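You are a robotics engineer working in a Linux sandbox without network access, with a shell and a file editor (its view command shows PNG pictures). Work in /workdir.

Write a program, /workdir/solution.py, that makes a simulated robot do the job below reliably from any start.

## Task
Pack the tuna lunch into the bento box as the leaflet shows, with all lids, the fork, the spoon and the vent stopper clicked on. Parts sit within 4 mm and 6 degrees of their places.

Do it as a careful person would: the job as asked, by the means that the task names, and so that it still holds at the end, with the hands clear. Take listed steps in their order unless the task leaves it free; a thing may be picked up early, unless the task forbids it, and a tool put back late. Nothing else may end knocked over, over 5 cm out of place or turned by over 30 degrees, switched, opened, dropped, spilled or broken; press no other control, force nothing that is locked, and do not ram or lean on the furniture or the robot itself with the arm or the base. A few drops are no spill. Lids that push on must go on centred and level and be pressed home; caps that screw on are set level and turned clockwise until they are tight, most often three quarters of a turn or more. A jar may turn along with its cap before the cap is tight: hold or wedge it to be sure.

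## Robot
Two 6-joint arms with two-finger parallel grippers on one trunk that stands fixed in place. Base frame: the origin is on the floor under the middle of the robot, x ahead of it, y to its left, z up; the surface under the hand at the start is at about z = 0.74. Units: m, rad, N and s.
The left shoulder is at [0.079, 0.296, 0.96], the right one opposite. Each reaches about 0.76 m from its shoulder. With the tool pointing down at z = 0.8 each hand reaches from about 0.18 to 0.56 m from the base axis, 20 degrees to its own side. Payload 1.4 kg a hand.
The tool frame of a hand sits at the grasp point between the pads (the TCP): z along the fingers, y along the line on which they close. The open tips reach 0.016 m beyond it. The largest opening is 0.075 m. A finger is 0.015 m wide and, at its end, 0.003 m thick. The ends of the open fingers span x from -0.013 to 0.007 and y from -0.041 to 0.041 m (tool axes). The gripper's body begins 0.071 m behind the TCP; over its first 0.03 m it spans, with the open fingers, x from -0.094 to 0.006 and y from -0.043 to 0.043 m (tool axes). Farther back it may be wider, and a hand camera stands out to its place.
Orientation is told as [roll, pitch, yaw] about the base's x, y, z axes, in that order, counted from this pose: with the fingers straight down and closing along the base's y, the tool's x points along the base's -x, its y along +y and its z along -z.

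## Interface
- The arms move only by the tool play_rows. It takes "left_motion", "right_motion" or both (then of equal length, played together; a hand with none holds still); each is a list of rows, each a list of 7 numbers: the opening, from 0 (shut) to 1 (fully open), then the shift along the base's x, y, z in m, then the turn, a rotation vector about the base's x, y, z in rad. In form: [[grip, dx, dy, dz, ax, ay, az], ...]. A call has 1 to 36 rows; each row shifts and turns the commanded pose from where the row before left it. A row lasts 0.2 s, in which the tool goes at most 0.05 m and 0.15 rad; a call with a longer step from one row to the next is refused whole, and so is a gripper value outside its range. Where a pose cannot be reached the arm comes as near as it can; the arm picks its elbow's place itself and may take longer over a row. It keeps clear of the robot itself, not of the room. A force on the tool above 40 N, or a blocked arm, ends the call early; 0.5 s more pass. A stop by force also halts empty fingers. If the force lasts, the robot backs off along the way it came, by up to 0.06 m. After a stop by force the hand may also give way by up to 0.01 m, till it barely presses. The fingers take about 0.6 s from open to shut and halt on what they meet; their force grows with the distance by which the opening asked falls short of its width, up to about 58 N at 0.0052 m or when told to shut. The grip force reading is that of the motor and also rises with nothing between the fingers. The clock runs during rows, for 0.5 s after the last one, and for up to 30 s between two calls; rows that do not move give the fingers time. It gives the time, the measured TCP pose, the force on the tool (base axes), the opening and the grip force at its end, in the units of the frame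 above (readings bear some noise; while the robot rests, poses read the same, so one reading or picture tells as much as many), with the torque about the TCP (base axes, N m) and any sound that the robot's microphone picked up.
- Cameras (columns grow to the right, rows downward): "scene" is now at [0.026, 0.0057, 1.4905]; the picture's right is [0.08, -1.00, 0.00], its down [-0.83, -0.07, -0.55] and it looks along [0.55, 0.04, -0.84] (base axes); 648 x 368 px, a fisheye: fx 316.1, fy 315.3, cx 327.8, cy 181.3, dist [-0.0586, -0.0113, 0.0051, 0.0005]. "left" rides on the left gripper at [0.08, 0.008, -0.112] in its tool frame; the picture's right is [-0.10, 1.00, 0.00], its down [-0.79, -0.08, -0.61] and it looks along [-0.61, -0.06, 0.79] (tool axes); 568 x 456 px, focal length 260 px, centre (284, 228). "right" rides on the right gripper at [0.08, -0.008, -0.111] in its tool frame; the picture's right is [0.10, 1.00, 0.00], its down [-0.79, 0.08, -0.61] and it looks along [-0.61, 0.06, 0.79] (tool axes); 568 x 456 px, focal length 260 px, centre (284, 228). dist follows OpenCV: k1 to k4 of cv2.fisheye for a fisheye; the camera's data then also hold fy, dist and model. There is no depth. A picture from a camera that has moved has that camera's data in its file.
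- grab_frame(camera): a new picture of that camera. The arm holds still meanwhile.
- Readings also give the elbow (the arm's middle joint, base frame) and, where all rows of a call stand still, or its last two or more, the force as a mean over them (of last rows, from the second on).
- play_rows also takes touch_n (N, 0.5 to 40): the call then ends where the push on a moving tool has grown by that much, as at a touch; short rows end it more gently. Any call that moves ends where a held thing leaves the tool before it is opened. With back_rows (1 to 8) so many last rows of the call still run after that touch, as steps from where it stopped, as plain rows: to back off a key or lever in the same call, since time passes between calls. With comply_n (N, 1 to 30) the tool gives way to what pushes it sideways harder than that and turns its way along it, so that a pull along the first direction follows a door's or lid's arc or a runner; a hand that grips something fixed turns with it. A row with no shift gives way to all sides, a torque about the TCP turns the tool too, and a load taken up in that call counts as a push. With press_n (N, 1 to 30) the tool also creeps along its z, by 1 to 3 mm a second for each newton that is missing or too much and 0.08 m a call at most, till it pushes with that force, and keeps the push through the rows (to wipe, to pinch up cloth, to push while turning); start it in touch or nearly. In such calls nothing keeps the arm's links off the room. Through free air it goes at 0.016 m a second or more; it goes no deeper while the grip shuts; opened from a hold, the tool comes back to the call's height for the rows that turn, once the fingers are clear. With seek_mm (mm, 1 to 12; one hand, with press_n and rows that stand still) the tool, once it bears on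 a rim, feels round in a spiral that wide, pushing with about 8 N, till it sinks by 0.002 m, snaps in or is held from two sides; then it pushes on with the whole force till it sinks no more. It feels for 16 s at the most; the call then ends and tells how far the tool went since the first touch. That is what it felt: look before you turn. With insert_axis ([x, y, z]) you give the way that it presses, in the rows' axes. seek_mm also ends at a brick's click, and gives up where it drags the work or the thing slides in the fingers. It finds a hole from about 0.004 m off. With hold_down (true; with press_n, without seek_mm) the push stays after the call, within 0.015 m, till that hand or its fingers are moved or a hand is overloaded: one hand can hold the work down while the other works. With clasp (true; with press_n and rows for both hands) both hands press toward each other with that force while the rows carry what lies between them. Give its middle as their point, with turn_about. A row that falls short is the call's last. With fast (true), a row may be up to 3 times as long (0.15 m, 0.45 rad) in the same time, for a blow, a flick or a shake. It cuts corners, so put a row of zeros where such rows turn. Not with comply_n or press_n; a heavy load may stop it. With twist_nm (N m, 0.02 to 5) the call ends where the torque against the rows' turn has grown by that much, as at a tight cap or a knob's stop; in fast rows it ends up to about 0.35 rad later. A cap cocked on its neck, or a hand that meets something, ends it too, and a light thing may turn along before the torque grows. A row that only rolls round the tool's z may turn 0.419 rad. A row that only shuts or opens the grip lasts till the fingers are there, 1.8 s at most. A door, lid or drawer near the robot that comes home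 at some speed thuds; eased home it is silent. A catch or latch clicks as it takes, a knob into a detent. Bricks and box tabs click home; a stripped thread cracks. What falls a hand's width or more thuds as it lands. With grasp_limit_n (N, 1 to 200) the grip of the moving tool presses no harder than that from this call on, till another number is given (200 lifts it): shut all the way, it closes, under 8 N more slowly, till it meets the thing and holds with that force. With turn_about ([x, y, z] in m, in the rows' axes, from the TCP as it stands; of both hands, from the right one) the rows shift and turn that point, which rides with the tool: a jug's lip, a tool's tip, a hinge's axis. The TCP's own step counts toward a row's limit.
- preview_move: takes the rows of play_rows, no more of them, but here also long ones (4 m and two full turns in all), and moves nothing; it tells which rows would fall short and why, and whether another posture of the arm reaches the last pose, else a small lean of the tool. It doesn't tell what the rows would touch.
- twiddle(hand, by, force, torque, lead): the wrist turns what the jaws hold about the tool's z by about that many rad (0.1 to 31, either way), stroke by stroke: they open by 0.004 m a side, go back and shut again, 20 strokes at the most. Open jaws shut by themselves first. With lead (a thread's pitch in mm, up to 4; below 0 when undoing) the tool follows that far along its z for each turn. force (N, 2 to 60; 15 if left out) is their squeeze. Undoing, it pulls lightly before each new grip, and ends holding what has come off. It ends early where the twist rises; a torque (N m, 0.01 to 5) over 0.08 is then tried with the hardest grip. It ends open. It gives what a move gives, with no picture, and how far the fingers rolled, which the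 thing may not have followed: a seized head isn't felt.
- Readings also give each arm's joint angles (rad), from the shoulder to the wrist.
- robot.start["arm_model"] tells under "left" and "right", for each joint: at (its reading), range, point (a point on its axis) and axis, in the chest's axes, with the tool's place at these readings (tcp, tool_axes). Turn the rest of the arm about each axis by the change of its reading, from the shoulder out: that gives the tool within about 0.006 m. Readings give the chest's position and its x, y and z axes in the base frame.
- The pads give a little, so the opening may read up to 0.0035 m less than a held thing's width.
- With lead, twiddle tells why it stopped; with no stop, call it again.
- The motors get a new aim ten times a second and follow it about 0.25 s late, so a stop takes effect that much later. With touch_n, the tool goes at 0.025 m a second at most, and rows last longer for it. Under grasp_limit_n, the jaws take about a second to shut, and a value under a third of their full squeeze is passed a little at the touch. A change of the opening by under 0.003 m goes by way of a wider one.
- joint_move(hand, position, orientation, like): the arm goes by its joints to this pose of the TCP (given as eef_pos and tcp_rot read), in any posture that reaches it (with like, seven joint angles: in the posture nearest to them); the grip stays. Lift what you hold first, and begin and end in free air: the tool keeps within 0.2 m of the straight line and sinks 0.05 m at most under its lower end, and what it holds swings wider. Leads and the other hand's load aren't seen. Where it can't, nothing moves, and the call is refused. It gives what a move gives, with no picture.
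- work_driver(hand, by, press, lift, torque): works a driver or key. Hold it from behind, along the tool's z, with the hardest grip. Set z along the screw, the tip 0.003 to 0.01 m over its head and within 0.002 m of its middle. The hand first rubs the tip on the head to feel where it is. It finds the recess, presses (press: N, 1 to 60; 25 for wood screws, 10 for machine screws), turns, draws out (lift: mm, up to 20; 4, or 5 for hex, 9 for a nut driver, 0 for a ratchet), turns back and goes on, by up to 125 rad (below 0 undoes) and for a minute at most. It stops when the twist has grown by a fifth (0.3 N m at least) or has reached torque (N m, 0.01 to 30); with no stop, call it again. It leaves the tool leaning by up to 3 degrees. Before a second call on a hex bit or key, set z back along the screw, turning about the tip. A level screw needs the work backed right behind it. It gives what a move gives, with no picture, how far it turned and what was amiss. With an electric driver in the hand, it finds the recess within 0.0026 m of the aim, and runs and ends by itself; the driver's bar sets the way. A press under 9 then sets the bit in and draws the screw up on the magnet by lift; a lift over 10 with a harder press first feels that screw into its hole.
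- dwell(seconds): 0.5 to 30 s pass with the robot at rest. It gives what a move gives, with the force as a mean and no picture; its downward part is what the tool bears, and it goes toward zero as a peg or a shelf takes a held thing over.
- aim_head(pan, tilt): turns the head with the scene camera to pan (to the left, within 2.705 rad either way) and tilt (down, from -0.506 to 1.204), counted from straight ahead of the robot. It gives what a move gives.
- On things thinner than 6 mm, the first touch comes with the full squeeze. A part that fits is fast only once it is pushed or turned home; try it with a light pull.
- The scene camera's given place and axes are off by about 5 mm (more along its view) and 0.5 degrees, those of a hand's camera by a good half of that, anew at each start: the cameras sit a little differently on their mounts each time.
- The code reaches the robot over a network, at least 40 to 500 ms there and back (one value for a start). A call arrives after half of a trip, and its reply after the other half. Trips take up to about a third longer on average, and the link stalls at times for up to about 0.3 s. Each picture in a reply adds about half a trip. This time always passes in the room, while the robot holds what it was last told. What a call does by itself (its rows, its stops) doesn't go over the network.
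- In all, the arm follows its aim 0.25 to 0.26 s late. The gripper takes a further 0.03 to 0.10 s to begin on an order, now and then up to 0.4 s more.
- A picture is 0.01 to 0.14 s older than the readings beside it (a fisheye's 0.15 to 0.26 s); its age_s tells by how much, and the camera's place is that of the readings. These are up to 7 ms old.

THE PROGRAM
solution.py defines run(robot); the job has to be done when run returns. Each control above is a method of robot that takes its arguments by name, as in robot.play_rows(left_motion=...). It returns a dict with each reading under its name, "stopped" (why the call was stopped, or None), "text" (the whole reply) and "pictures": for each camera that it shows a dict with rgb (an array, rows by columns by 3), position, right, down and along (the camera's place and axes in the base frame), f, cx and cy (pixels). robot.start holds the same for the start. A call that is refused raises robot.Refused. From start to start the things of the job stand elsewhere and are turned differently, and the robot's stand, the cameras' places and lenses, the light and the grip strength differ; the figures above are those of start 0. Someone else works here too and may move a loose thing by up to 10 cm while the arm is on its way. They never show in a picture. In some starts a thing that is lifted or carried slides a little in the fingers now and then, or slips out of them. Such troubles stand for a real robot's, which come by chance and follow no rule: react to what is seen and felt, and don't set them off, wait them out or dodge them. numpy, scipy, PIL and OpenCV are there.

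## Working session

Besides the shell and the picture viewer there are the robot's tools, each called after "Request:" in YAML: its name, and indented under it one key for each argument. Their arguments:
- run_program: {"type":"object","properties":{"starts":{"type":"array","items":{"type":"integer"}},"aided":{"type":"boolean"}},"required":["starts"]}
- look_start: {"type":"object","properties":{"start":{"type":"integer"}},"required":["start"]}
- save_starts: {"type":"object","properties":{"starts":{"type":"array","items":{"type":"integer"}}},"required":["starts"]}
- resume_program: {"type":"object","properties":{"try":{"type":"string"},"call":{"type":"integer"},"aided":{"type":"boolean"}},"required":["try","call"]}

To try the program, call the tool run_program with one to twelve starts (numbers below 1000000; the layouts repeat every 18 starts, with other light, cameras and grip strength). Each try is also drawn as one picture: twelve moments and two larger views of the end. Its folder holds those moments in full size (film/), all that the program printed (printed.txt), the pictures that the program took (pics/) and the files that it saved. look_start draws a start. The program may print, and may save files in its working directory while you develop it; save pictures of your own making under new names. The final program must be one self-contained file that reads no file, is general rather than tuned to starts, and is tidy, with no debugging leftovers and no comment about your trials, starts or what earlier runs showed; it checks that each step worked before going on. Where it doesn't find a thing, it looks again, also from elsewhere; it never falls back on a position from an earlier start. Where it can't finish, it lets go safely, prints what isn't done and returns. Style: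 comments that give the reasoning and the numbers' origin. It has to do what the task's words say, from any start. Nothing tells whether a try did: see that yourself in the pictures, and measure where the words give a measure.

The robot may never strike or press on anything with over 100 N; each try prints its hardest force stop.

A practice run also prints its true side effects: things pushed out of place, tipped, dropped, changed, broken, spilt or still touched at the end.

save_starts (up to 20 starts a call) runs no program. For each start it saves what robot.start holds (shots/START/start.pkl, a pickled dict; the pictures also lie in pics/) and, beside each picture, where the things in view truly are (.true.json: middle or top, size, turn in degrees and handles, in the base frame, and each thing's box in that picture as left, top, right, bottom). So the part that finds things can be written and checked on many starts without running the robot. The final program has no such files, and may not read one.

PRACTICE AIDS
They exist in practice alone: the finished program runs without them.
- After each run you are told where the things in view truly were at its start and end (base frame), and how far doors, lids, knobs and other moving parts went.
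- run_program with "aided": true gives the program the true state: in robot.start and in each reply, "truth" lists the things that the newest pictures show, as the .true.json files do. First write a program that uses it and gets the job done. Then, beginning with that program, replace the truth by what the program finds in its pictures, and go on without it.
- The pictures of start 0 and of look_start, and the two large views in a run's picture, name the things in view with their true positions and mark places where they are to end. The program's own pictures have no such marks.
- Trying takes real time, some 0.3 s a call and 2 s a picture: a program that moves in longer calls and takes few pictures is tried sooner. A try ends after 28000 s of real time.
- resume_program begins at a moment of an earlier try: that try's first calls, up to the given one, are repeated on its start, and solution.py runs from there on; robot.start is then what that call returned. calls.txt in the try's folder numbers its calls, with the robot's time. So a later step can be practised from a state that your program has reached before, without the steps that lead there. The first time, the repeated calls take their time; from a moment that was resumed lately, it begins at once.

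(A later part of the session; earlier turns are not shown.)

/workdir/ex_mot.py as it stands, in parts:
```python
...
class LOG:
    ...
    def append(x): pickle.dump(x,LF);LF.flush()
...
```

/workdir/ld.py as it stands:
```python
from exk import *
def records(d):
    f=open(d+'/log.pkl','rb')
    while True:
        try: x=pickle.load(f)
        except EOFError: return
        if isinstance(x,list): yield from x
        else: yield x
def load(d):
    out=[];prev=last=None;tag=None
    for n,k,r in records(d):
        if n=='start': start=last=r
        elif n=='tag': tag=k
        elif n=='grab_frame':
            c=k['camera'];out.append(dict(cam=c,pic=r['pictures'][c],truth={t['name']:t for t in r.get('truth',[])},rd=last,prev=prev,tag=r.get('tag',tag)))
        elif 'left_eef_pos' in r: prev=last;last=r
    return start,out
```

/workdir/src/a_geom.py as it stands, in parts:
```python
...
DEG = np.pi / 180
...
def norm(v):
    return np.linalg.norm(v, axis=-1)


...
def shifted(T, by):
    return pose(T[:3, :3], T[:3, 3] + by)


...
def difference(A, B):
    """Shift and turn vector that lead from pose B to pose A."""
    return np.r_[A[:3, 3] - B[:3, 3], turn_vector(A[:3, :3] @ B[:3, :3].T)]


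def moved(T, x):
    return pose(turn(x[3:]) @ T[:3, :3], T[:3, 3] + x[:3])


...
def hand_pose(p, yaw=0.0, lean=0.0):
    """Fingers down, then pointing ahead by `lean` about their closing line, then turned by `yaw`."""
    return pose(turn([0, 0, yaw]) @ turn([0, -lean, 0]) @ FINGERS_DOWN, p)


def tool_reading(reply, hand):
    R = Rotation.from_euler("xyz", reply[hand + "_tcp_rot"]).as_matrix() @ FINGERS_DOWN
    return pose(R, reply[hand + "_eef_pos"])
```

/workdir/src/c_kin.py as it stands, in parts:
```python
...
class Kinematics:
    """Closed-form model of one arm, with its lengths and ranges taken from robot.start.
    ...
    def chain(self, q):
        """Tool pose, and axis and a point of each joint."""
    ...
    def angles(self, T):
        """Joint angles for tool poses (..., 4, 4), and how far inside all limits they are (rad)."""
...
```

```bash
cd /workdir; cat ex_mot.py ex4.py | head -220; cat truths.py; cat mont.py
```

```text
LF=open('log.pkl','wb')
class LOG:
    @staticmethod
    def append(x): pickle.dump(x,LF);LF.flush()
class Rec:
    def __init__(s,r): s.r=r;s.start=r.start;s.Refused=r.Refused;LOG.append(('start',{},r.start))
    def __getattr__(s,n):
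        f=getattr(s.r,n)
        def g(**k):
            r=f(**k);LOG.append((n,k,r));return r
        return g
class Arm:
    def __init__(s,robot,h):
        s.r=robot;s.h=h;s.last=robot.start;s.K=Kin(robot.start,h)
        s.p=np.array(robot.start[h+'_eef_pos']);s.R=rpy2R(robot.start[h+'_tcp_rot']);s.g=1.
    def meas(s): return np.array(s.last[s.h+'_eef_pos']),rpy2R(s.last[s.h+'_tcp_rot'])
    def move(s,p=None,rpy=None,R=None,g=None,step=0.04,hold=2,quiet=True,**kw):
        p=s.p if p is None else np.array(p,float)
        if rpy is not None: R=rpy2R(rpy)
        R=s.R if R is None else R
        if g is not None: s.g=g
        if s.K.ik(p,R) is None: print('unreachable',p,R2rpy(R)); return None
        d=p-s.p;w=rv(R@s.R.T)
        n=int(max(1,np.ceil(np.linalg.norm(d)/step),np.ceil(np.linalg.norm(w)/0.14)))
        rows=[[s.g,*(d/n),*(w/n)]]*n+[[s.g,0,0,0,0,0,0]]*hold
        rows=[[float(x) for x in r] for r in rows]
        for i in range(0,len(rows),36):
            s.last=s.r.play_rows(**{s.h+'_motion':rows[i:i+36]},**kw)
        s.p,s.R=p,R;s.last['cmd']=(s.h,p,R)
        mp,mR=s.meas();L=s.last
        bad=np.linalg.norm(mp-p)>0.016 or np.linalg.norm(rv(mR@R.T))>0.06 or L['stopped']
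        if bad or not quiet: print(s.h,'t',L['time_s'],'cmd',p.round(4),'err',((mp-p)*1000).round(1),np.degrees(rv(mR@R.T)).round(1),'F',L[s.h+'_contact_force'],'gap',L[s.h+'_finger_gap'],L['stopped'])
        if bad: print([l for l in L['text'].split('\n') if not l.startswith(('left_','right_','chest','head','time'))]); s.p,s.R=mp,mR
        return s.last
def snap(robot,cam,tag=''):
    LOG.append(('tag',tag,{}));return robot.grab_frame(camera=cam)
def save(): pass
def run(robot):
    robot=Rec(robot);rng=np.random.default_rng(1)
    A={h:Arm(robot,h) for h in ('left','right')};K={h:Kinematics(robot.start,h) for h in A}
    T={t['name']:t for t in robot.start['truth']}
    park={'left':([0.12,0.58,0.98],[0,0,1.35]),'right':([0.12,-0.58,0.98],[0,0,-1.35])}
    def go(h,p,R,g=None):
        # via joint space so that the roll stays in range
        a=A[h];q0=K[h].angles(pose(a.R,a.p))[0];q1=K[h].angles(pose(R,p))[0];n=int(np.ceil(np.abs(q1-q0).max()/0.07))+1;rows=[];P=pose(a.R,a.p)
        if g is not None: a.g=g
        for f in np.linspace(0,1,n+1)[1:]:
            Q=K[h].chain(q0+(q1-q0)*f)[0];Q[2,3]=max(Q[2,3],P[2,3]+(p[2]-P[2,3])/(n-len(rows)));rows.append([a.g,*map(float,difference(Q,P))]);P=Q
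        rows+=[[a.g,0,0,0,0,0,0]]*2
        for i in range(0,len(rows),36): a.last=robot.play_rows(**{h+'_motion':rows[i:i+36]})
        a.p,a.R=np.array(p),R;a.last['cmd']=(h,p,R);mp,mR=a.meas()
        if norm(mp-p)>0.016 or a.last['stopped']: print('bad',h,p,mp,a.last['stopped']);a.p,a.R=mp,mR
    def scene(pan,tilt):
        robot.aim_head(pan=pan,tilt=tilt);r=snap(robot,'scene','scene');T.update({t['name']:t for t in r['truth']})
    for h in A: go(h,park[h][0],rpy2R(park[h][1]))
    scene(0,1.05);scene(0.5,1.0);scene(-0.4,1.0)
    d=T['short divider']['centre'];T.setdefault('vent stopper',dict(centre=[d[0]+0.03,d[1]-0.03,0.75]))
    for h,names in (('left',['long divider','lunch fork','lunch spoon','short divider','vent stopper','bento lid']),('right',['ice pack','tuna salad tub','cracker pack','salad tub lid','mayonnaise pot','celery pot','onion pot','mayonnaise pot lid','celery pot lid','onion pot lid'])):
        a=A[h];go(h,[0.3,0.3 if h=='left' else -0.3,0.98],rpy2R([0,0,0]))
        for n in names:
            if n not in T: continue
            V=[]
            for k in range(300):
                c=np.array(T[n]['centre'])
                if n=='bento lid': c=c+[*rng.uniform(-.06,.06,2),0]
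                yaw=rng.uniform(-2.6,2.6);lean=rng.uniform(0,0.6)*(rng.random()<0.6);H=hand_pose([0,0,0],yaw,lean)
                cam=apply(H,[0.08,0,-0.112]);ray=unit(H[:3,:3]@[-rng.uniform(0.1,0.55),rng.uniform(-.25,.25),1])
                z=rng.uniform(0.835,0.87) if len(V)%3 else rng.uniform(0.86,0.93)
                if h=='right': z-=0.01
                cam[2]+=z;p=c-ray*(c[2]-cam[2])/ray[2]-apply(H,[0.08,0,-0.112]);H=hand_pose(p,yaw,lean)
                if K[h].angles(H)[1]>0.15 and p[0]<0.54 and p[0]>0.22 and (p[1]>0 if h=='left' else p[1]<0.05): V.append(H)
                if len(V)==(14 if n=='bento lid' else 7 if h=='left' else 3): break
            V.sort(key=lambda H:K[h].angles(H)[0][5]*(1 if names.index(n)%2 else -1))
            for H in V: go(h,H[:3,3],H[:3,:3]);snap(robot,h,n)
        go(h,[0.3,0.3 if h=='left' else -0.3,0.98],rpy2R([0,0,0]));go(h,park[h][0],rpy2R(park[h][1]))
import json,sys,collections
D=collections.defaultdict(dict)
for s in range(18):
    for c in ('scene','left','right'):
        for t in json.load(open(f'shots/{s}/pics/000_{c}.true.json'))['things']:
            D[t['name']][s]=t
for n,d in D.items():
    print(n, next(iter(d.values()))['size'], {k for t in d.values() for k in t}-{'name','centre','size','yaw','tilt','foot_top_z','box'})
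    print('  '+' | '.join(f"{s}: {t['centre'][0]:.2f},{t['centre'][1]:.2f},{t['centre'][2]:.3f} y{t['yaw']:.0f}"+(f" T{t['tilt']}" if t['tilt'] else '') for s,t in sorted(d.items())))
import sys
from PIL import Image, ImageDraw
def mont(files,out,cols=3,scale=1.0,crop=None):
    ims=[Image.open(f).convert('RGB') for f in files]
    if crop: ims=[i.crop(crop) for i in ims]
    w,h=int(max(i.size[0] for i in ims)*scale),int(max(i.size[1] for i in ims)*scale)
    W=Image.new('RGB',(w*cols,h*((len(ims)+cols-1)//cols)))
    for k,(i,f) in enumerate(zip(ims,files)):
        i=i.resize((int(i.size[0]*scale),int(i.size[1]*scale)),Image.BICUBIC); ImageDraw.Draw(i).text((3,3),f.split('/')[-1][:-4],fill=(255,0,255))
        W.paste(i,((k%cols)*w,(k//cols)*h))
    W.save(out)
if __name__=='__main__':
    import argparse
    a=argparse.ArgumentParser();a.add_argument('files',nargs='+');a.add_argument('-c',type=int,default=3);a.add_argument('-s',type=float,default=1);a.add_argument('-k',default=None);a.add_argument('-o',default='v/a.png')
    a=a.parse_args();mont(a.files,a.o,a.c,a.s,tuple(map(int,a.k.split(','))) if a.k else None)
```

```bash
cd /workdir; python truths.py | cut -c1-900; ls runs runs/006_start4 | head -40; ls v | head -50
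```

```text
bento box [0.256, 0.176, 0.062] set()
  0: 0.30,0.27,0.771 y3 | 1: 0.51,0.18,0.771 y-98 | 2: 0.53,0.11,0.771 y-86 | 3: 0.43,0.05,0.771 y-94 | 4: 0.33,0.09,0.771 y-162 | 5: 0.41,0.15,0.771 y3 | 6: 0.30,0.05,0.771 y-69 | 7: 0.31,0.09,0.771 y-2 | 8: 0.44,0.06,0.771 y173 | 9: 0.47,0.17,0.771 y-95 | 10: 0.34,0.04,0.771 y-76 | 11: 0.41,0.19,0.771 y5 | 12: 0.33,0.22,0.771 y89 | 13: 0.38,0.01,0.771 y-90 | 14: 0.37,0.14,0.771 y-176 | 15: 0.38,0.04,0.771 y90 | 16: 0.37,0.23,0.771 y-92 | 17: 0.42,0.15,0.771 y-90
long divider [0.247, 0.009, 0.052] set()
  0: 0.35,0.47,0.776 y0 | 1: 0.47,0.43,0.776 y7 | 2: 0.53,0.34,0.776 y0 | 3: 0.40,0.29,0.776 y2 | 4: 0.37,0.34,0.776 y3 | 5: 0.34,0.45,0.776 y-1 | 6: 0.35,0.30,0.776 y-1 | 7: 0.37,0.30,0.776 y-3 | 8: 0.40,0.36,0.776 y-2 | 9: 0.47,0.42,0.776 y0 | 10: 0.36,0.30,0.776 y5 | 11: 0.39,0.39,0.776 y-3 | 12: 0.41,0.48,0.776 y0 | 13: 0.34,0.24,0.776 y0 | 14: 0.35,0.42,0.776 y0 | 15: 0.35,0.29,0.776 y2 | 16: 0.36,0.47,0.776 y4 | 17: 0.40,0.39,0.776 y-2
short divider [0.094, 0.003, 0.052] set()
  0: 0.49,0.61,0.776 y-90 T3 | 1: 0.59,0.60,0.776 y-83 T3 | 2: 0.67,0.49,0.776 y-90 T3 | 3: 0.54,0.44,0.776 y-88 T3 | 4: 0.50,0.48,0.776 y-87 T3 | 5: 0.49,0.59,0.776 y-91 T3 | 6: 0.49,0.44,0.776 y-91 T3 | 7: 0.52,0.44,0.776 y-93 T3 | 8: 0.54,0.50,0.776 y-92 T3 | 9: 0.61,0.57,0.776 y-90 T3 | 10: 0.49,0.45,0.776 y-85 T3 | 11: 0.54,0.53,0.776 y-93 T3 | 12: 0.56,0.63,0.776 y-90 T3 | 13: 0.48,0.38,0.776 y-90 T3 | 14: 0.49,0.57,0.776 y-90 T3 | 15: 0.49,0.44,0.776 y-88 T3 | 16: 0.49,0.62,0.776 y-86 T3 | 17: 0.55,0.53,0.776 y-92 T3
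ice pack [0.1, 0.054, 0.016] set()
  0: 0.58,-0.08,0.748 y52 | 1: 0.47,-0.21,0.758 y-100 | 2: 0.63,-0.14,0.758 y-90 | 3: 0.64,-0.22,0.748 y23 | 4: 0.49,-0.15,0.758 y-175 | 5: 0.55,-0.11,0.755 y-33 T7 | 6: 0.50,-0.08,0.754 y83 T7 | 7: 0.52,0.15,0.748 y-104 | 8: 0.53,-0.14,0.758 y-90 | 9: 0.61,-0.17,0.758 y-74 | 10: 0.51,-0.10,0.756 y83 T9 | 11: 0.54,-0.01,0.757 y-107 T10 | 12: 0.43,-0.08,0.758 y-117 | 13: 0.50,-0.28,0.758 y-127 | 14: 0.50,-0.04,0.758 y18 | 15: 0.52,-0.27,0.758 y-169 | 16: 0.57,-0.12,0.748 y-71 | 17: 0.57,0.09,0.748 y99
tuna salad tub [0.1, 0.054, 0.032] set()
  0: 0.48,-0.07,0.766 y95 | 1: 0.46,-0.35,0.761 y164 T12 | 2: 0.55,-0.14,0.766 y-90 | 3: 0.49,-0.15,0.766 y-91 | 4: 0.40,-0.19,0.766 y-90 | 5: 0.37,-0.07,0.766 y-157 | 6: 0.49,-0.20,0.766 y-166 | 7: 0.32,-0.17,0.766 y175 | 8: 0.45,-0.14,0.766 y-90 | 9: 0.41,-0.21,0.766 y-74 | 10: 0.50,-0.24,0.766 y84 | 11: 0.45,-0.09,0.766 y-90 | 12: 0.51,0.19,0.756 y137 | 13: 0.40,-0.24,0.766 y-90 | 14: 0.27,-0.15,0.766 y170 | 15: 0.35,-0.17,0.766 y102 | 16: 0.48,-0.02,0.766 y-84 | 17: 0.45,-0.09,0.766 y-90
cracker pack [0.05, 0.05, 0.044] set()
  0: 0.54,-0.24,0.768 y-46 T12 | 1: 0.34,-0.33,0.767 y8 T15 | 2: 0.55,-0.37,0.769 y67 T16 | 3: 0.56,-0.36,0.772 y-54 | 4: 0.45,-0.43,0.767 y78 T13 | 5: 0.25,-0.09,0.772 y-176 | 6: 0.37,-0.14,0.772 y77 | 7: 0.58,-0.28,0.762 y75 | 8: 0.61,-0.24,0.762 y142 | 9: 0.65,-0.28,0.767 y-179 T13 | 10: 0.31,-0.43,0.767 y5 T14 | 11: 0.64,-0.18,0.762 y113 | 12: 0.24,-0.28,0.767 y-166 T14 | 13: 0.55,-0.43,0.768 y-169 T16 | 14: 0.59,-0.20,0.762 y163 | 15: 0.30,-0.43,0.768 y-161 T17 | 16: 0.25,-0.01,0.772 y0 | 17: 0.46,-0.34,0.762 y173
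mayonnaise pot [0.04, 0.04, 0.04] set()
  0: 0.22,-0.02,0.770 y-158 | 1: 0.30,-0.11,0.770 y-24 | 2: 0.47,-0.35,0.770 y-45 | 3: 0.30,-0.26,0.770 y-55 | 5: 0.22,-0.29,0.760 y-156 | 6: 0.37,-0.28,0.770 y-167 | 7: 0.45,-0.09,0.760 y69 | 8: 0.25,-0.39,0.760 y89 | 9: 0.69,-0.14,0.760 y-167 | 10: 0.27,-0.23,0.770 y47 | 11: 0.52,-0.13,0.770 y-112 | 12: 0.29,0.05,0.765 y-84 T19 | 13: 0.51,-0.14,0.760 y114 | 14: 0.23,-0.32,0.765 y63 T18 | 15: 0.57,-0.35,0.760 y40 | 16: 0.36,-0.01,0.770 y-21 | 17: 0.41,-0.24,0.770 y-121
celery pot [0.04, 0.04, 0.04] set()
  0: 0.47,0.06,0.765 y101 T18 | 1: 0.68,-0.12,0.760 y129 | 2: 0.70,-0.18,0.760 y-18 | 3: 0.36,-0.44,0.760 y-58 | 4: 0.29,-0.33,0.770 y61 | 5: 0.23,-0.21,0.770 y-79 | 6: 0.54,-0.34,0.765 y-179 T19 | 7: 0.41,-0.21,0.770 y-124 | 8: 0.35,-0.25,0.770 y-81 | 9: 0.48,-0.34,0.760 y3 | 10: 0.23,-0.45,0.760 y176 T90 | 11: 0.37,-0.19,0.770 y47 | 12: 0.59,0.01,0.766 y-90 T22 | 13: 0.31,-0.22,0.770 y-46 | 14: 0.34,-0.27,0.770 y-10 | 15: 0.31,-0.27,0.770 y109 | 16: 0.21,-0.21,0.770 y-5 | 17: 0.29,-0.24,0.770 y118
onion pot [0.04, 0.04, 0.04] set()
  0: 0.50,0.16,0.760 y32 | 1: 0.37,-0.23,0.770 y-142 | 2: 0.38,-0.01,0.760 y-166 | 3: 0.46,-0.43,0.760 y3 | 4: 0.27,-0.16,0.770 y47 | 5: 0.25,-0.01,0.770 y-130 | 6: 0.32,-0.21,0.770 y81 | 7: 0.32,-0.26,0.770 y-148 | 8: 0.24,0.07,0.760 y-72 | 9: 0.33,0.07,0.760 y-7 | 10: 0.58,-0.27,0.760 y-111 | 11: 0.24,-0.14,0.770 y78 | 12: 0.60,-0.07,0.760 y91 | 13: 0.23,-0.31,0.770 y72 | 14: 0.37,-0.09,0.770 y66 | 15: 0.22,-0.03,0.760 y-56 | 16: 0.50,-0.21,0.770 y13 | 17: 0.56,-0.28,0.770 y-129
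salad tub lid [0.105, 0.059, 0.01] set()
  0: 0.39,-0.23,0.755 y143 | 1: 0.59,-0.30,0.755 y116 | 2: 0.47,-0.10,0.755 y83 | 3: 0.50,-0.26,0.755 y-13 | 4: 0.40,-0.33,0.755 y-90 | 5: 0.40,-0.18,0.755 y-90 | 6: 0.42,-0.41,0.754 y37 T10 | 7: 0.48,-0.29,0.755 y-170 | 8: 0.44,-0.39,0.751 y115 T6 | 9: 0.49,-0.23,0.755 y-90 | 10: 0.44,-0.41,0.754 y115 T8 | 11: 0.44,-0.28,0.755 y92 | 12: 0.55,-0.26,0.752 y-97 T8 | 13: 0.28,-0.50,0.750 y91 T6 | 14: 0.47,-0.33,0.752 y80 T8 | 15: 0.40,-0.33,0.755 y-90 | 16: 0.41,-0.27,0.753 y72 T8 | 17: 0.35,-0.34,0.745 y-178
mayonnaise pot lid [0.046, 0.046, 0.01] set()
  0: 0.36,-0.11,0.755 y-155 | 1: 0.37,-0.13,0.755 y179 | 2: 0.47,-0.44,0.745 y-68 | 3: 0.25,0.03,0.745 y53 | 4: 0.37,-0.44,0.745 y-11 | 5: 0.48,-0.26,0.753 y14 T22 | 6: 0.27,-0.33,0.755 y-52 | 7: 0.23,-0.26,0.755 y88 | 8: 0.33,-0.34,0.755 y70 | 9: 0.30,-0.23,0.755 y2 | 10: 0.22,-0.32,0.755 y-108 | 11: 0.24,-0.26,0.755 y57 | 12: 0.26,-0.12,0.755 y47 | 13: 0.20,-0.42,0.755 y-57 | 14: 0.29,-0.00,0.751 y7 T16 | 15: 0.20,-0.39,0.754 y14 T21 | 16: 0.22,-0.31,0.745 y-82 | 17: 0.53,-0.20,0.755 y-19
celery pot lid [0.046, 0.046, 0.01] set()
  0: 0.26,-0.15,0.755 y-165 | 1: 0.32,-0.02,0.755 y70 | 2: 0.36,-0.08,0.755 y132 | 3: 0.30,-0.35,0.755 y-2 | 4: 0.27,-0.25,0.755 y-136 | 5: 0.22,0.10,0.745 y165 | 6: 0.28,-0.48,0.745 y-67 | 7: 0.45,-0.37,0.755 y-70 | 8: 0.44,-0.26,0.755 y63 | 9: 0.42,-0.08,0.755 y34 | 10: 0.23,-0.16,0.755 y114 | 11: 0.35,-0.37,0.745 y160 | 12: 0.38,-0.31,0.745 y-179 | 13: 0.23,-0.09,0.745 y-170 | 14: 0.51,-0.15,0.755 y92 | 15: 0.42,-0.47,0.745 y154 | 16: 0.41,-0.13,0.755 y67 | 17: 0.27,-0.11,0.755 y25
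onion pot lid [0.046, 0.046, 0.01] set()
  0: 0.35,0.09,0.745 y-67 | 1: 0.29,0.05,0.745 y72 | 2: 0.37,-0.28,0.755 y53 | 3: 0.31,-0.13,0.755 y-156 | 4: 0.51,-0.30,0.755 y116 | 5: 0.22,0.21,0.745 y-22 | 6: 0.21,-0.18,0.755 y-161 | 7: 0.33,-0.42,0.752 y-174 T17 | 8: 0.25,-0.04,0.745 y-118 | 9: 0.29,-0.08,0.755 y-135 | 10: 0.30,-0.34,0.755 y-63 | 11: 0.24,-0.01,0.751 y-89 T15 | 12: 0.34,-0.11,0.755 y23 | 13: 0.39,-0.35,0.755 y-166 | 14: 0.38,-0.38,0.745 y53 | 15: 0.20,-0.27,0.755 y141 | 16: 0.22,0.11,0.745 y-67 | 17: 0.25,-0.02,0.752 y-113 T19
bento lid [0.262, 0.182, 0.035] set()
  0: 0.30,0.66,0.767 y-86 | 1: 0.42,0.55,0.767 y7 | 2: 0.50,0.46,0.767 y0 | 3: 0.38,0.47,0.767 y-77 | 4: 0.32,0.51,0.767 y-175 | 5: 0.31,0.63,0.767 y-132 | 6: 0.28,0.49,0.767 y101 | 7: 0.34,0.42,0.767 y-3 | 8: 0.37,0.48,0.767 y-2 | 9: 0.44,0.54,0.767 y0 | 10: 0.32,0.48,0.767 y124 | 11: 0.35,0.57,0.767 y66 | 12: 0.38,0.65,0.767 y162 | 13: 0.31,0.35,0.767 y0 | 14: 0.33,0.61,0.767 y79 | 15: 0.32,0.41,0.767 y2 | 16: 0.31,0.66,0.767 y-119 | 17: 0.40,0.58,0.767 y-66
lunch fork [0.129, 0.022, 0.008] set()
  0: 0.28,0.42,0.762 y0 | 1: 0.40,0.38,0.762 y7 | 2: 0.46,0.29,0.762 y0 | 3: 0.33,0.24,0.762 y2 | 4: 0.30,0.28,0.762 y3 | 5: 0.27,0.40,0.762 y-1 | 6: 0.27,0.25,0.762 y-1 | 7: 0.29,0.26,0.762 y-3 | 8: 0.32,0.32,0.762 y-2 | 9: 0.39,0.38,0.762 y0 | 10: 0.29,0.24,0.762 y5 | 11: 0.32,0.34,0.762 y-3 | 12: 0.34,0.43,0.762 y0 | 13: 0.27,0.19,0.762 y0 | 14: 0.27,0.38,0.762 y0 | 15: 0.28,0.23,0.762 y2 | 16: 0.29,0.41,0.762 y4 | 17: 0.33,0.34,0.762 y-2
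lunch spoon [0.129, 0.03, 0.008] set()
  0: 0.43,0.42,0.762 y0 | 1: 0.55,0.40,0.762 y7 | 2: 0.61,0.29,0.762 y0 | 3: 0.48,0.25,0.762 y2 | 4: 0.45,0.29,0.762 y3 | 5: 0.42,0.40,0.762 y-1 | 6: 0.42,0.25,0.762 y-1 | 7: 0.44,0.25,0.762 y-3 | 8: 0.47,0.31,0.762 y-2 | 9: 0.54,0.38,0.762 y0 | 10: 0.44,0.25,0.762 y5 | 11: 0.47,0.34,0.762 y-3 | 12: 0.49,0.43,0.762 y0 | 13: 0.41,0.19,0.762 y0 | 14: 0.42,0.37,0.762 y0 | 15: 0.43,0.24,0.762 y2 | 16: 0.44,0.43,0.762 y4 | 17: 0.47,0.34,0.762 y-2
vent stopper [0.016, 0.016, 0.017] set()
  4: 0.58,0.43,0.748 y-173
runs:
002_start3
003_start3
004_start13
004_start15
004_start3
005_start15
005_start3
006_start10
006_start4
006_start7

runs/006_start4:
calls.txt
film
film.png
log.pkl
pics
printed.txt
solution.py
a.png
b.png
c.png
scenes0.png
scenes1.png
scenes2.png
```

View /workdir/start0/pics/000_scene.png

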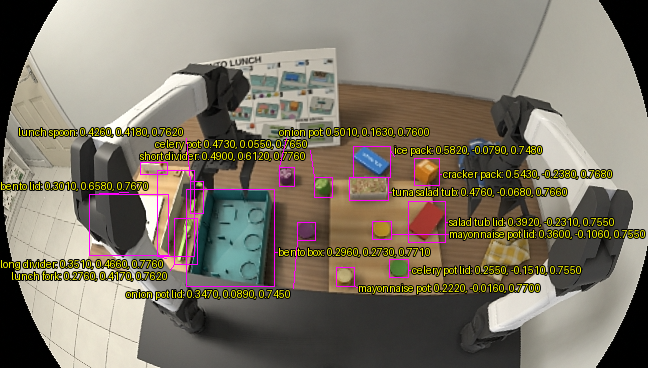

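```bash
cd /workdir; export OMP_NUM_THREADS=1 OPENBLAS_NUM_THREADS=1; python mont.py $(for i in 0 1 2 3 4 5 6 7 8 9 10 11 12 13 14 15 16 17; do echo shots/$i/pics/000_scene.png; done) -c 4 -s 0.95 -k 90,60,570,330 -o v/a.png
```

```text
(no output)
```

View /workdir/v/a.png

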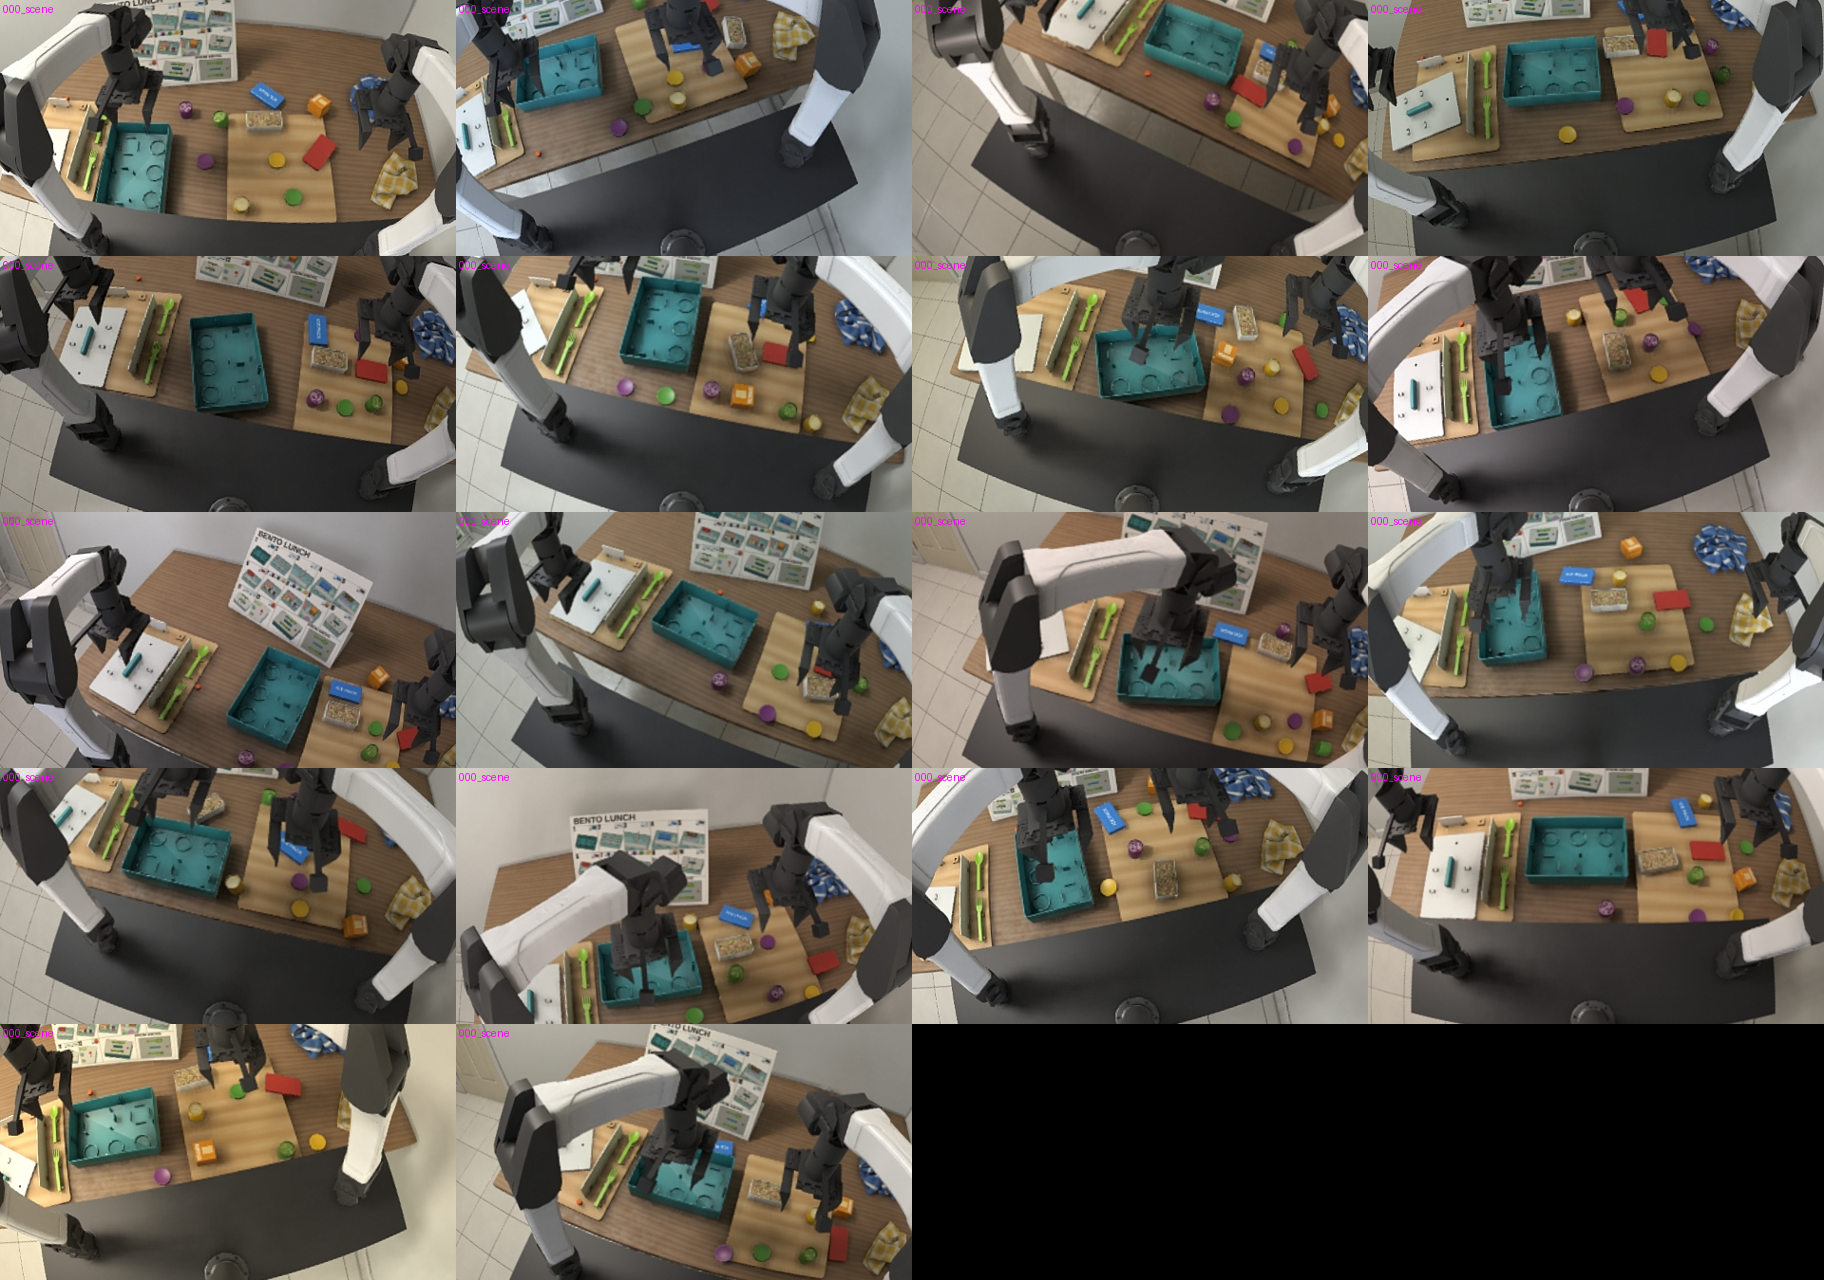

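```bash
cd /workdir; export OMP_NUM_THREADS=1 OPENBLAS_NUM_THREADS=1; cat > ex5.py <<'EOF'
import pickle
LF=open('log.pkl','wb')
def run(robot):
    h='left';K=Kinematics(robot.start,h);S=dict(c=tool_reading(robot.start,h),r=robot.start,g=0.);rng=np.random.default_rng(0)
    pickle.dump(('start',{},robot.start),LF)
    def go(T,tag,step=0.03,hold=2,**k):
        d=difference(T,S['c']);n=int(max(1,np.ceil(norm(d[:3])/step),np.ceil(norm(d[3:])/0.12)))
        r=robot.play_rows(left_motion=[[S['g'],*map(float,d/n)]]*n+[[S['g'],0,0,0,0,0,0]]*hold,**k);S['c']=T;S['r']=r
        r['cmd']=T;pickle.dump((tag,k,r),LF);LF.flush();return r
    for p,yaw,lean in (([0.31,0.2,0.80],0,0),([0.34,0.02,0.80],-0.3,0.5)):
        H=hand_pose(p,yaw,lean);go(shifted(H,[0,0,.08]),'free');go(H,'free')
        r=go(shifted(H,[0,0,-0.07]),'touch',step=0.005,hold=0,touch_n=4)
        S['c']=C=tool_reading(r,h);go(C,'zero');go(shifted(C,[0,0,0.03]),'up');go(shifted(C,[0,0,0.005]),'down')
        for i in range(9): go(shifted(C,[0,0,-0.004*i]),'press')
        P=shifted(C,[0,0,-0.02])
        for i in range(14): go(moved(P,rng.normal(size=6)*[.004,.004,.005,.03,.03,.03]),'wiggle')
        go(shifted(C,[0,0,0.03]),'up');go(shifted(C,[0,0,0.005]),'down')
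        r=go(S['c'],'press_n',hold=12,press_n=12,insert_axis=[0,0,-1]) if 0 else go(S['c'],'press_n',hold=12,press_n=12)
        go(S['c'],'zero');go(shifted(S['c'],[0,0,0.03]),'up');go(shifted(S['c'],[0,0,0.05]),'up')
    W=np.array([0.16,0.32,0.23,0.28,0.32,0.23])*DEG
    for i in range(12):
        H=hand_pose([rng.uniform(.3,.45),rng.uniform(0,.3),0.88],rng.uniform(-1.5,0.8),rng.uniform(0,.3));go(shifted(H,[0,0,.02]),'free');r=go(H,'free')
        qt=K.angles(H)[0];qc=qt.copy();way=np.sign(K.angles(H)[0]-K.angles(shifted(H,[0,0,.02]))[0])*[0,1,1,1,0,0]
        for j in range(5):
            q=K.angles(tool_reading(r,h))[0];e=qt-q;new=np.where(np.abs(e)>0.03*DEG,np.sign(e),way);qc=qc+e+0.7*W*(new-way);way=new
            r=go(K.chain(qc)[0],'settle%d'%j,hold=1+i%3);pickle.dump(('target',{},qt),LF)
    S['g']=1.;H=hand_pose([0.35,0.1,0.87],0,0);go(H,'free')
    for yaw,lean,z in ((0,0,.76),(0,0,.82),(0,0,.87),(0,0,.92),(-1.57,0,.76),(-1.57,0,.87),(0,-.4,.76),(-2.4,0,.76)):
        A=hand_pose([0.35,0.1,z],yaw,lean);rows=[[1,*map(float,difference(A,H))],[1,-.06,0,0,0,0,0]]+[[1,-.005,0,0,0,0,0]]*30
        pickle.dump(('preview',dict(yaw=yaw,lean=lean,z=z),robot.preview_move(left_motion=rows)),LF)
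    LF.flush()
EOF
cat src/a_geom.py src/c_kin.py ex5.py > solution.py
```

```text
(no output)
```

Request:
run_program:
  starts: [9]

```text
start 9: the program ran to its end; ended at 215 s after 163 calls; force stops 0; side effects: none; picture: runs/007_start9/film.png
truly, at the start (base frame, m): bento box middle [0.475, 0.168, 0.771], turned -95.0 degrees; long divider middle [0.468, 0.425, 0.776], turned 0.0 degrees; short divider middle [0.609, 0.568, 0.776], turned -90.0 degrees; ice pack middle [0.61, -0.173, 0.758], turned -74.0 degrees; tuna salad tub middle [0.413, -0.209, 0.766], turned -74.0 degrees; cracker pack middle [0.651, -0.28, 0.767], turned -179.0 degrees; mayonnaise pot middle [0.694, -0.145, 0.76], turned -167.0 degrees; celery pot middle [0.477, -0.343, 0.76], turned 3.0 degrees; onion pot middle [0.327, 0.066, 0.76], turned -7.0 degrees; salad tub lid middle [0.495, -0.23, 0.755], turned -90.0 degrees; mayonnaise pot lid middle [0.298, -0.225, 0.755], turned 2.0 degrees; celery pot lid middle [0.423, -0.081, 0.755], turned 34.0 degrees; onion pot lid middle [0.295, -0.084, 0.755], turned -135.0 degrees; bento lid middle [0.438, 0.544, 0.767], turned 0.0 degrees; lunch fork middle [0.392, 0.376, 0.762], turned 0.0 degrees; lunch spoon middle [0.543, 0.375, 0.762], turned 0.0 degrees
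truly, at the end (base frame, m): bento box middle [0.481, 0.168, 0.771], turned -94.0 degrees; long divider middle [0.468, 0.425, 0.776], turned 0.0 degrees; short divider middle [0.609, 0.568, 0.776], turned -90.0 degrees; ice pack middle [0.61, -0.173, 0.758], turned -74.0 degrees; tuna salad tub middle [0.413, -0.209, 0.766], turned -74.0 degrees; cracker pack middle [0.651, -0.28, 0.767], turned -179.0 degrees; mayonnaise pot middle [0.694, -0.145, 0.76], turned -167.0 degrees; celery pot middle [0.477, -0.343, 0.76], turned 3.0 degrees; onion pot middle [0.327, 0.066, 0.76], turned -7.0 degrees; salad tub lid middle [0.495, -0.23, 0.755], turned -90.0 degrees; mayonnaise pot lid middle [0.298, -0.225, 0.755], turned 2.0 degrees; celery pot lid middle [0.423, -0.081, 0.755], turned 34.0 degrees; onion pot lid middle [0.295, -0.084, 0.755], turned -135.0 degrees; bento lid middle [0.438, 0.544, 0.767], turned 0.0 degrees; lunch fork middle [0.392, 0.376, 0.762], turned 0.0 degrees; lunch spoon middle [0.543, 0.375, 0.762], turned 0.0 degrees
```

```bash
cd /workdir; export OMP_NUM_THREADS=1 OPENBLAS_NUM_THREADS=1; cat > t27.py <<'EOF'
from dev import *
R=list(records('runs/007_start9'));s=R[0][2];K=Kinematics(s,'left')
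extra=lambda r:[l for l in r['text'].split('\n') if not l.startswith(('left_','right_','chest','head','time'))]
n=0
for t,k,r in R[1:]:
    if t in('target',) or t.startswith('settle'): continue
    if t=='preview': print(k,r['text'][:330].replace('\n',' '));continue
    n+=1
    if t=='free' and n>3 or t=='wiggle' or n>36 and t=='press': continue
    T=tool_reading(r,'left');d=difference(r['cmd'],T)
    print(t,r['time_s'],T[:3,3]*1000,d[:3]*1000,d[3:]/DEG,r['left_contact_force'],r['left_torque'],r['stopped'] or '',extra(r) if t in('touch','press_n') else '')
EOF
python t27.py
```

```text
free 3.0 [306.9 201.8 882.1] [ 3.1 -1.8 -2.1] [ 0.   -0.29  0.  ] [-1.5, 0.4, -0.2] [-0.01, 0.02, -0.04]  
free 4.5 [311.5 200.1 804.2] [-1.5 -0.1 -4.2] [ 0.06  0.17 -0.11] [2.2, -0.5, 1.5] [0.03, 0.05, 0.02]  
touch 7.5 [309.6 200.4 756.3] [  0.4  -0.4 -26.3] [ 0.   -0.17 -0.11] [-0.6, -0.5, 0.5] [0.0, 0.04, 0.08] stopped in row 12 (left hand): the force on the tool changed by as much as was asked; the commanded pose now lies on the row's line, as far along as the tool got ["left joints allow a turn about the tool's z of: [2.443, -1.745]", "stopped in row 12 (left hand): the force on the tool changed by as much as was asked; the commanded pose now lies on the row's line, as far along as the tool got"]
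zero 8.7 [309.5 200.4 756. ] [0.1 0.  0.3] [-0.    0.11 -0.  ] [1.8, -0.6, -0.4] [0.01, 0.04, 0.02]  
up 10.1 [308.6 201.3 781.6] [ 1.  -0.9  4.7] [ 0.   -0.11  0.  ] [-0.4, -0.1, -2.2] [-0.01, -0.09, 0.03]  
down 11.2 [310.1 200.3 761.5] [-0.5  0.1 -0.2] [0.11 0.4  0.11] [0.4, 0.5, 1.1] [0.0, 0.05, -0.02]  
press 12.4 [310.3 200.1 757.6] [-0.7  0.3 -1.3] [0.11 0.29 0.11] [-0.6, 0.3, 1.2] [0.0, 0.05, 0.0]  
press 13.6 [310.7 200.3 755.5] [-1.1  0.1 -3.2] [0.11 0.4  0.11] [1.2, 0.5, 3.6] [0.0, -0.03, 0.0]  
press 14.8 [310.6 200.1 755.2] [-1.   0.3 -6.9] [0.11 0.4  0.11] [-2.3, 0.4, 7.2] [-0.01, -0.06, 0.03]  
press 15.9 [310.6 200.3 755. ] [ -1.    0.1 -10.7] [0.11 0.29 0.11] [-2.6, 1.9, 9.4] [0.07, -0.08, 0.02]  
press 17.1 [310.7 200.1 754.8] [ -1.1   0.3 -14.5] [0.11 0.29 0.11] [-4.6, 1.4, 13.4] [0.1, -0.08, -0.01]  
press 18.3 [310.2 199.2 754.7] [ -0.6   1.2 -18.4] [0.11 0.29 0.23] [-4.8, 2.7, 17.5] [0.03, -0.1, -0.07]  
press 19.4 [310.4 199.4 754.5] [ -0.8   1.  -22.2] [-0.    0.06  0.23] [-3.9, 2.6, 21.4] [0.05, -0.11, -0.03]  
press 20.6 [310.4 199.3 754.3] [ -0.8   1.1 -26. ] [-0.11 -0.23  0.23] [-4.1, 1.7, 25.0] [0.03, -0.1, 0.02]  
press 21.8 [310.9 199.8 754.1] [ -1.3   0.6 -29.8] [-0.06 -0.52  0.23] [-4.3, 2.4, 27.4] [0.07, -0.11, 0.03]  
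up 39.6 [305.6 201.2 782.3] [ 4.  -0.8  4. ] [ 0.29 -0.23  0.23] [1.1, 0.7, -0.9] [-0.06, -0.01, -0.01]  
down 40.8 [307.1 200.  760.3] [2.5 0.4 1. ] [0.52 0.29 0.23] [0.2, 1.1, 1.0] [-0.02, 0.04, -0.01]  
press_n 44.0 [307.  200.6 754.9] [ 2.6 -0.2  6.4] [0.4  0.29 0.23] [-3.9, 2.0, 15.5] [0.02, -0.04, 0.05]  ["left joints allow a turn about the tool's z of: [2.443, -1.745]"]
zero 45.1 [307.  200.5 754.9] [ 2.6 -0.1  6.4] [0.4  0.29 0.23] [-4.0, 1.3, 14.7] [0.03, -0.08, 0.01]  
up 46.5 [303.9 201.5 765.5] [ 5.7 -1.1 25.8] [ 0.29 -0.34  0.11] [-2.1, 0.9, -1.1] [-0.05, -0.05, 0.01]  
up 47.9 [304.1 201.6 817. ] [ 5.5 -1.2 24.3] [ 0.29 -0.11  0.17] [0.1, 0.4, -0.6] [-0.03, -0.03, -0.03]  
touch 53.8 [334.8  19.6 757. ] [  5.2   0.4 -27. ] [0.15 0.13 0.34] [-0.4, 0.6, 0.0] [-0.04, 0.02, -0.05] stopped in row 7 (left hand): the force on the tool changed by as much as was asked; the commanded pose now lies on the row's line, as far along as the tool got ["left joints allow a turn about the tool's z of: [2.618, -1.571]", "stopped in row 7 (left hand): the force on the tool changed by as much as was asked; the commanded pose now lies on the row's line, as far along as the tool got"]
zero 55.0 [335.   19.9 757. ] [-0.2 -0.3  0. ] [-0.   -0.   -0.06] [1.2, -2.4, 1.4] [0.06, 0.08, 0.01]  
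up 56.4 [334.9  22.  783. ] [-0.1 -2.4  4. ] [-0.39 -0.24 -0.16] [-0.1, -0.5, -1.3] [-0.05, 0.0, 0.05]  
down 57.6 [336.9  21.2 764.4] [-2.1 -1.6 -2.4] [ 0.09  0.27 -0.06] [-0.8, -0.3, 0.4] [0.03, 0.02, 0.0]  
up 86.0 [335.7  20.4 784.5] [-0.9 -0.8  2.5] [-0.44 -0.22  0.15] [-0.1, -0.2, -1.1] [-0.04, -0.02, -0.05]  
down 87.1 [337.   19.  763.3] [-2.2  0.6 -1.3] [-0.04  0.19 -0.06] [-0.3, 0.2, 1.5] [0.04, 0.05, -0.02]  
press_n 90.3 [338.1  19.8 755.8] [-3.3 -0.2  6.2] [-1.32 -0.78  0.66] [-6.1, 4.6, 13.3] [-0.01, -0.06, 0.03]  ["left joints allow a turn about the tool's z of: [2.618, -1.571]"]
zero 91.5 [338.1  19.9 755.7] [-3.3 -0.3  6.3] [-1.32 -0.78  0.66] [-6.8, 4.8, 14.1] [-0.05, -0.05, 0.03]  
up 92.9 [344.1  19.  769.2] [-9.3  0.6 22.8] [-0.75 -0.54  0.04] [0.4, 0.0, -1.5] [0.01, -0.02, -0.02]  
up 94.2 [345.   17.8 821. ] [-10.2   1.8  21. ] [-0.46 -0.28  0.04] [-0.6, 0.9, -1.4] [0.0, -0.07, -0.01]  
{'yaw': 0, 'lean': 0, 'z': 0.76} left hand would fall short: row 10, 11, 12, 13, 14, 15, 16, 17, 18, 19, 20, 21, 22, 23, 24, 25, 26, 27, 28, 29, 30, 31, 32 (row 10: the arm would meet the robot's body; short by 0.003 m and 0.0 rad; no clear posture reaches the last pose from here; it does with the tool turned by [0.0, 0.524, 0.0] rad about the base axes)
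{'yaw': 0, 'lean': 0, 'z': 0.82} left hand would fall short: row 29, 30, 31, 32 (row 29: the arm would meet the robot's body; short by 0.007 m and 0.0 rad; no clear posture reaches the last pose from here)
{'yaw': 0, 'lean': 0, 'z': 0.87} left hand would fall short: row 29, 30, 31, 32 (row 29: the arm would meet the robot's body; short by 0.007 m and 0.0 rad; no clear posture reaches the last pose from here)
{'yaw': 0, 'lean': 0, 'z': 0.92} every row is in reach
{'yaw': -1.57, 'lean': 0, 'z': 0.76} left hand would fall short: row 17, 18, 19, 20, 21, 22, 23, 24, 25, 26, 27, 28, 29, 30, 31, 32 (row 17: the arm would meet the robot's body; short by 0.004 m and 0.0 rad; no clear posture reaches the last pose from here)
{'yaw': -1.57, 'lean': 0, 'z': 0.87} left hand would fall short: row 21, 22, 23, 24, 25, 26, 27, 28, 29, 30, 31, 32 (row 21: the arm would meet the robot's body; short by 0.005 m and 0.0 rad; no clear posture reaches the last pose from here)
{'yaw': 0, 'lean': -0.4, 'z': 0.76} every row is in reach
{'yaw': -2.4, 'lean': 0, 'z': 0.76} left hand would fall short: row 8, 9, 10, 11, 12, 13, 14, 15, 16, 17, 18, 19, 20, 21, 22, 23, 24, 25, 26, 27, 28, 29, 30, 31, 32 (row 8: the arm would meet the robot's body; short by 0.006 m and 0.0 rad; no clear posture reaches the last pose from here)
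```

```bash
cd /workdir; export OMP_NUM_THREADS=1 OPENBLAS_NUM_THREADS=1; cat > t28.py <<'EOF'
from dev import *
R=list(records('runs/007_start9'));s=R[0][2];K=Kinematics(s,'left')
D=[];Tau=[];grp=[];g=0;E=[]
for i,(t,k,r) in enumerate(R[1:]):
    if t=='touch': g+=1
    if t in('press','wiggle','down'):
        q=K.angles(tool_reading(r,'left'))[0];qc=K.angles(r['cmd'])[0];T,ax,pt=K.chain(q);F=np.array(r.get('left_mean force',r['left_contact_force']));M=np.array(r['left_torque'])
        Tau.append(-(np.cross(ax,T[:3,3]-pt)@F+ax@M));D.append(qc-q);grp.append(g)
    if t.startswith('settle'):
        qt=R[i+2][2];T=tool_reading(r,'left');d=difference(T,K.chain(qt)[0]);E.append(np.r_[d[:3]*1000,(K.angles(T)[0]-qt)/DEG])
D,Tau,grp=map(np.array,(D,Tau,grp))
for g in (1,2):
  for j in range(6):
    m=grp==g;A=np.c_[D[m,j],np.ones(m.sum())];c=np.linalg.lstsq(A,Tau[m,j],rcond=None)[0];print(g,j,'K %.1f off %.2f res %.3f span %.2f'%(c[0],c[1],np.std(Tau[m,j]-A@c),np.std(Tau[m,j])))
E=np.array(E).reshape(-1,5,9);print(np.sqrt((E**2).mean(0)));print(E[0],E[1],E[2],sep='\n')
print(list(R[5][2]))
EOF
python t28.py
```

```text
1 0 K 56.9 off -0.04 res 0.196 span 0.33
1 1 K 72.0 off 0.08 res 0.542 span 1.64
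1 2 K 63.7 off 0.21 res 0.801 span 1.14
1 3 K 11.4 off -0.28 res 0.635 span 0.76
1 4 K 8.7 off 0.04 res 0.168 span 0.20
1 5 K 8.0 off -0.01 res 0.058 span 0.08
2 0 K 60.9 off 0.44 res 0.214 span 0.45
2 1 K 74.1 off 0.16 res 0.777 span 2.03
2 2 K 137.3 off -0.25 res 0.726 span 1.07
2 3 K 8.8 off -0.06 res 0.593 span 0.65
2 4 K 2.6 off -0.07 res 0.156 span 0.16
2 5 K 11.8 off 0.04 res 0.073 span 0.10
[[1.41 1.2  3.25 0.1  0.23 0.63 0.53 0.25 0.23]
 [1.07 0.65 0.81 0.09 0.24 0.28 0.24 0.17 0.13]
 [1.26 0.6  1.67 0.11 0.18 0.51 0.35 0.15 0.11]
 [0.69 0.57 0.94 0.1  0.15 0.27 0.24 0.16 0.2 ]
 [0.79 0.59 0.81 0.08 0.13 0.18 0.2  0.19 0.21]]
[[-1.84  1.02 -5.    0.04  0.31  0.62 -0.32 -0.17  0.36]
 [-0.44  0.42  2.1   0.02 -0.44  0.24 -0.02  0.02 -0.11]
 [ 1.56 -0.18  2.9   0.05  0.12 -0.85  0.65  0.03  0.16]
 [ 0.66  0.42 -1.3   0.06  0.05  0.22 -0.37  0.04  0.12]
 [-0.64 -0.78 -1.3   0.02  0.06  0.2  -0.22 -0.37 -0.02]]
[[-0.75  1.53 -2.3   0.2   0.05  0.47 -0.38 -0.02  0.02]
 [-1.35  0.23 -1.   -0.08  0.02  0.2   0.07  0.15 -0.18]
 [ 2.05  0.03  1.8   0.13  0.06 -0.5   0.2  -0.07 -0.13]
 [-0.15  0.63  0.   -0.08 -0.17  0.25 -0.21  0.35  0.08]
 [-0.65  0.33  0.3   0.1  -0.07  0.02  0.16 -0.18  0.04]]
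[[-2.74 -0.01 -3.3  -0.17  0.01  0.83 -0.46  0.2  -0.14]
 [ 0.26 -0.51 -0.3  -0.06 -0.08  0.17 -0.28 -0.02 -0.04]
 [ 2.46  0.29  1.7   0.11  0.27 -0.81  0.4   0.02  0.02]
 [-0.14 -0.61 -1.3  -0.01  0.2   0.   -0.03 -0.24  0.3 ]
 [-0.44  0.59 -0.6   0.08  0.1   0.02  0.06  0.01 -0.01]]
['stopped', 'text', 'time_s', 'left_eef_pos', 'left_tcp_rot', 'left_contact_force', 'left_mean force', 'left_torque', 'left_finger_gap', 'left_grip_force', 'left_joint angles', 'left_elbow', 'right_eef_pos', 'right_tcp_rot', 'right_contact_force', 'right_mean force', 'right_torque', 'right_finger_gap', 'right_grip_force', 'right_joint angles', 'right_elbow', "left joints allow a turn about the tool's z of", 'chest position', 'chest axes', 'head pan, tilt', 'pictures', 'cmd']
```

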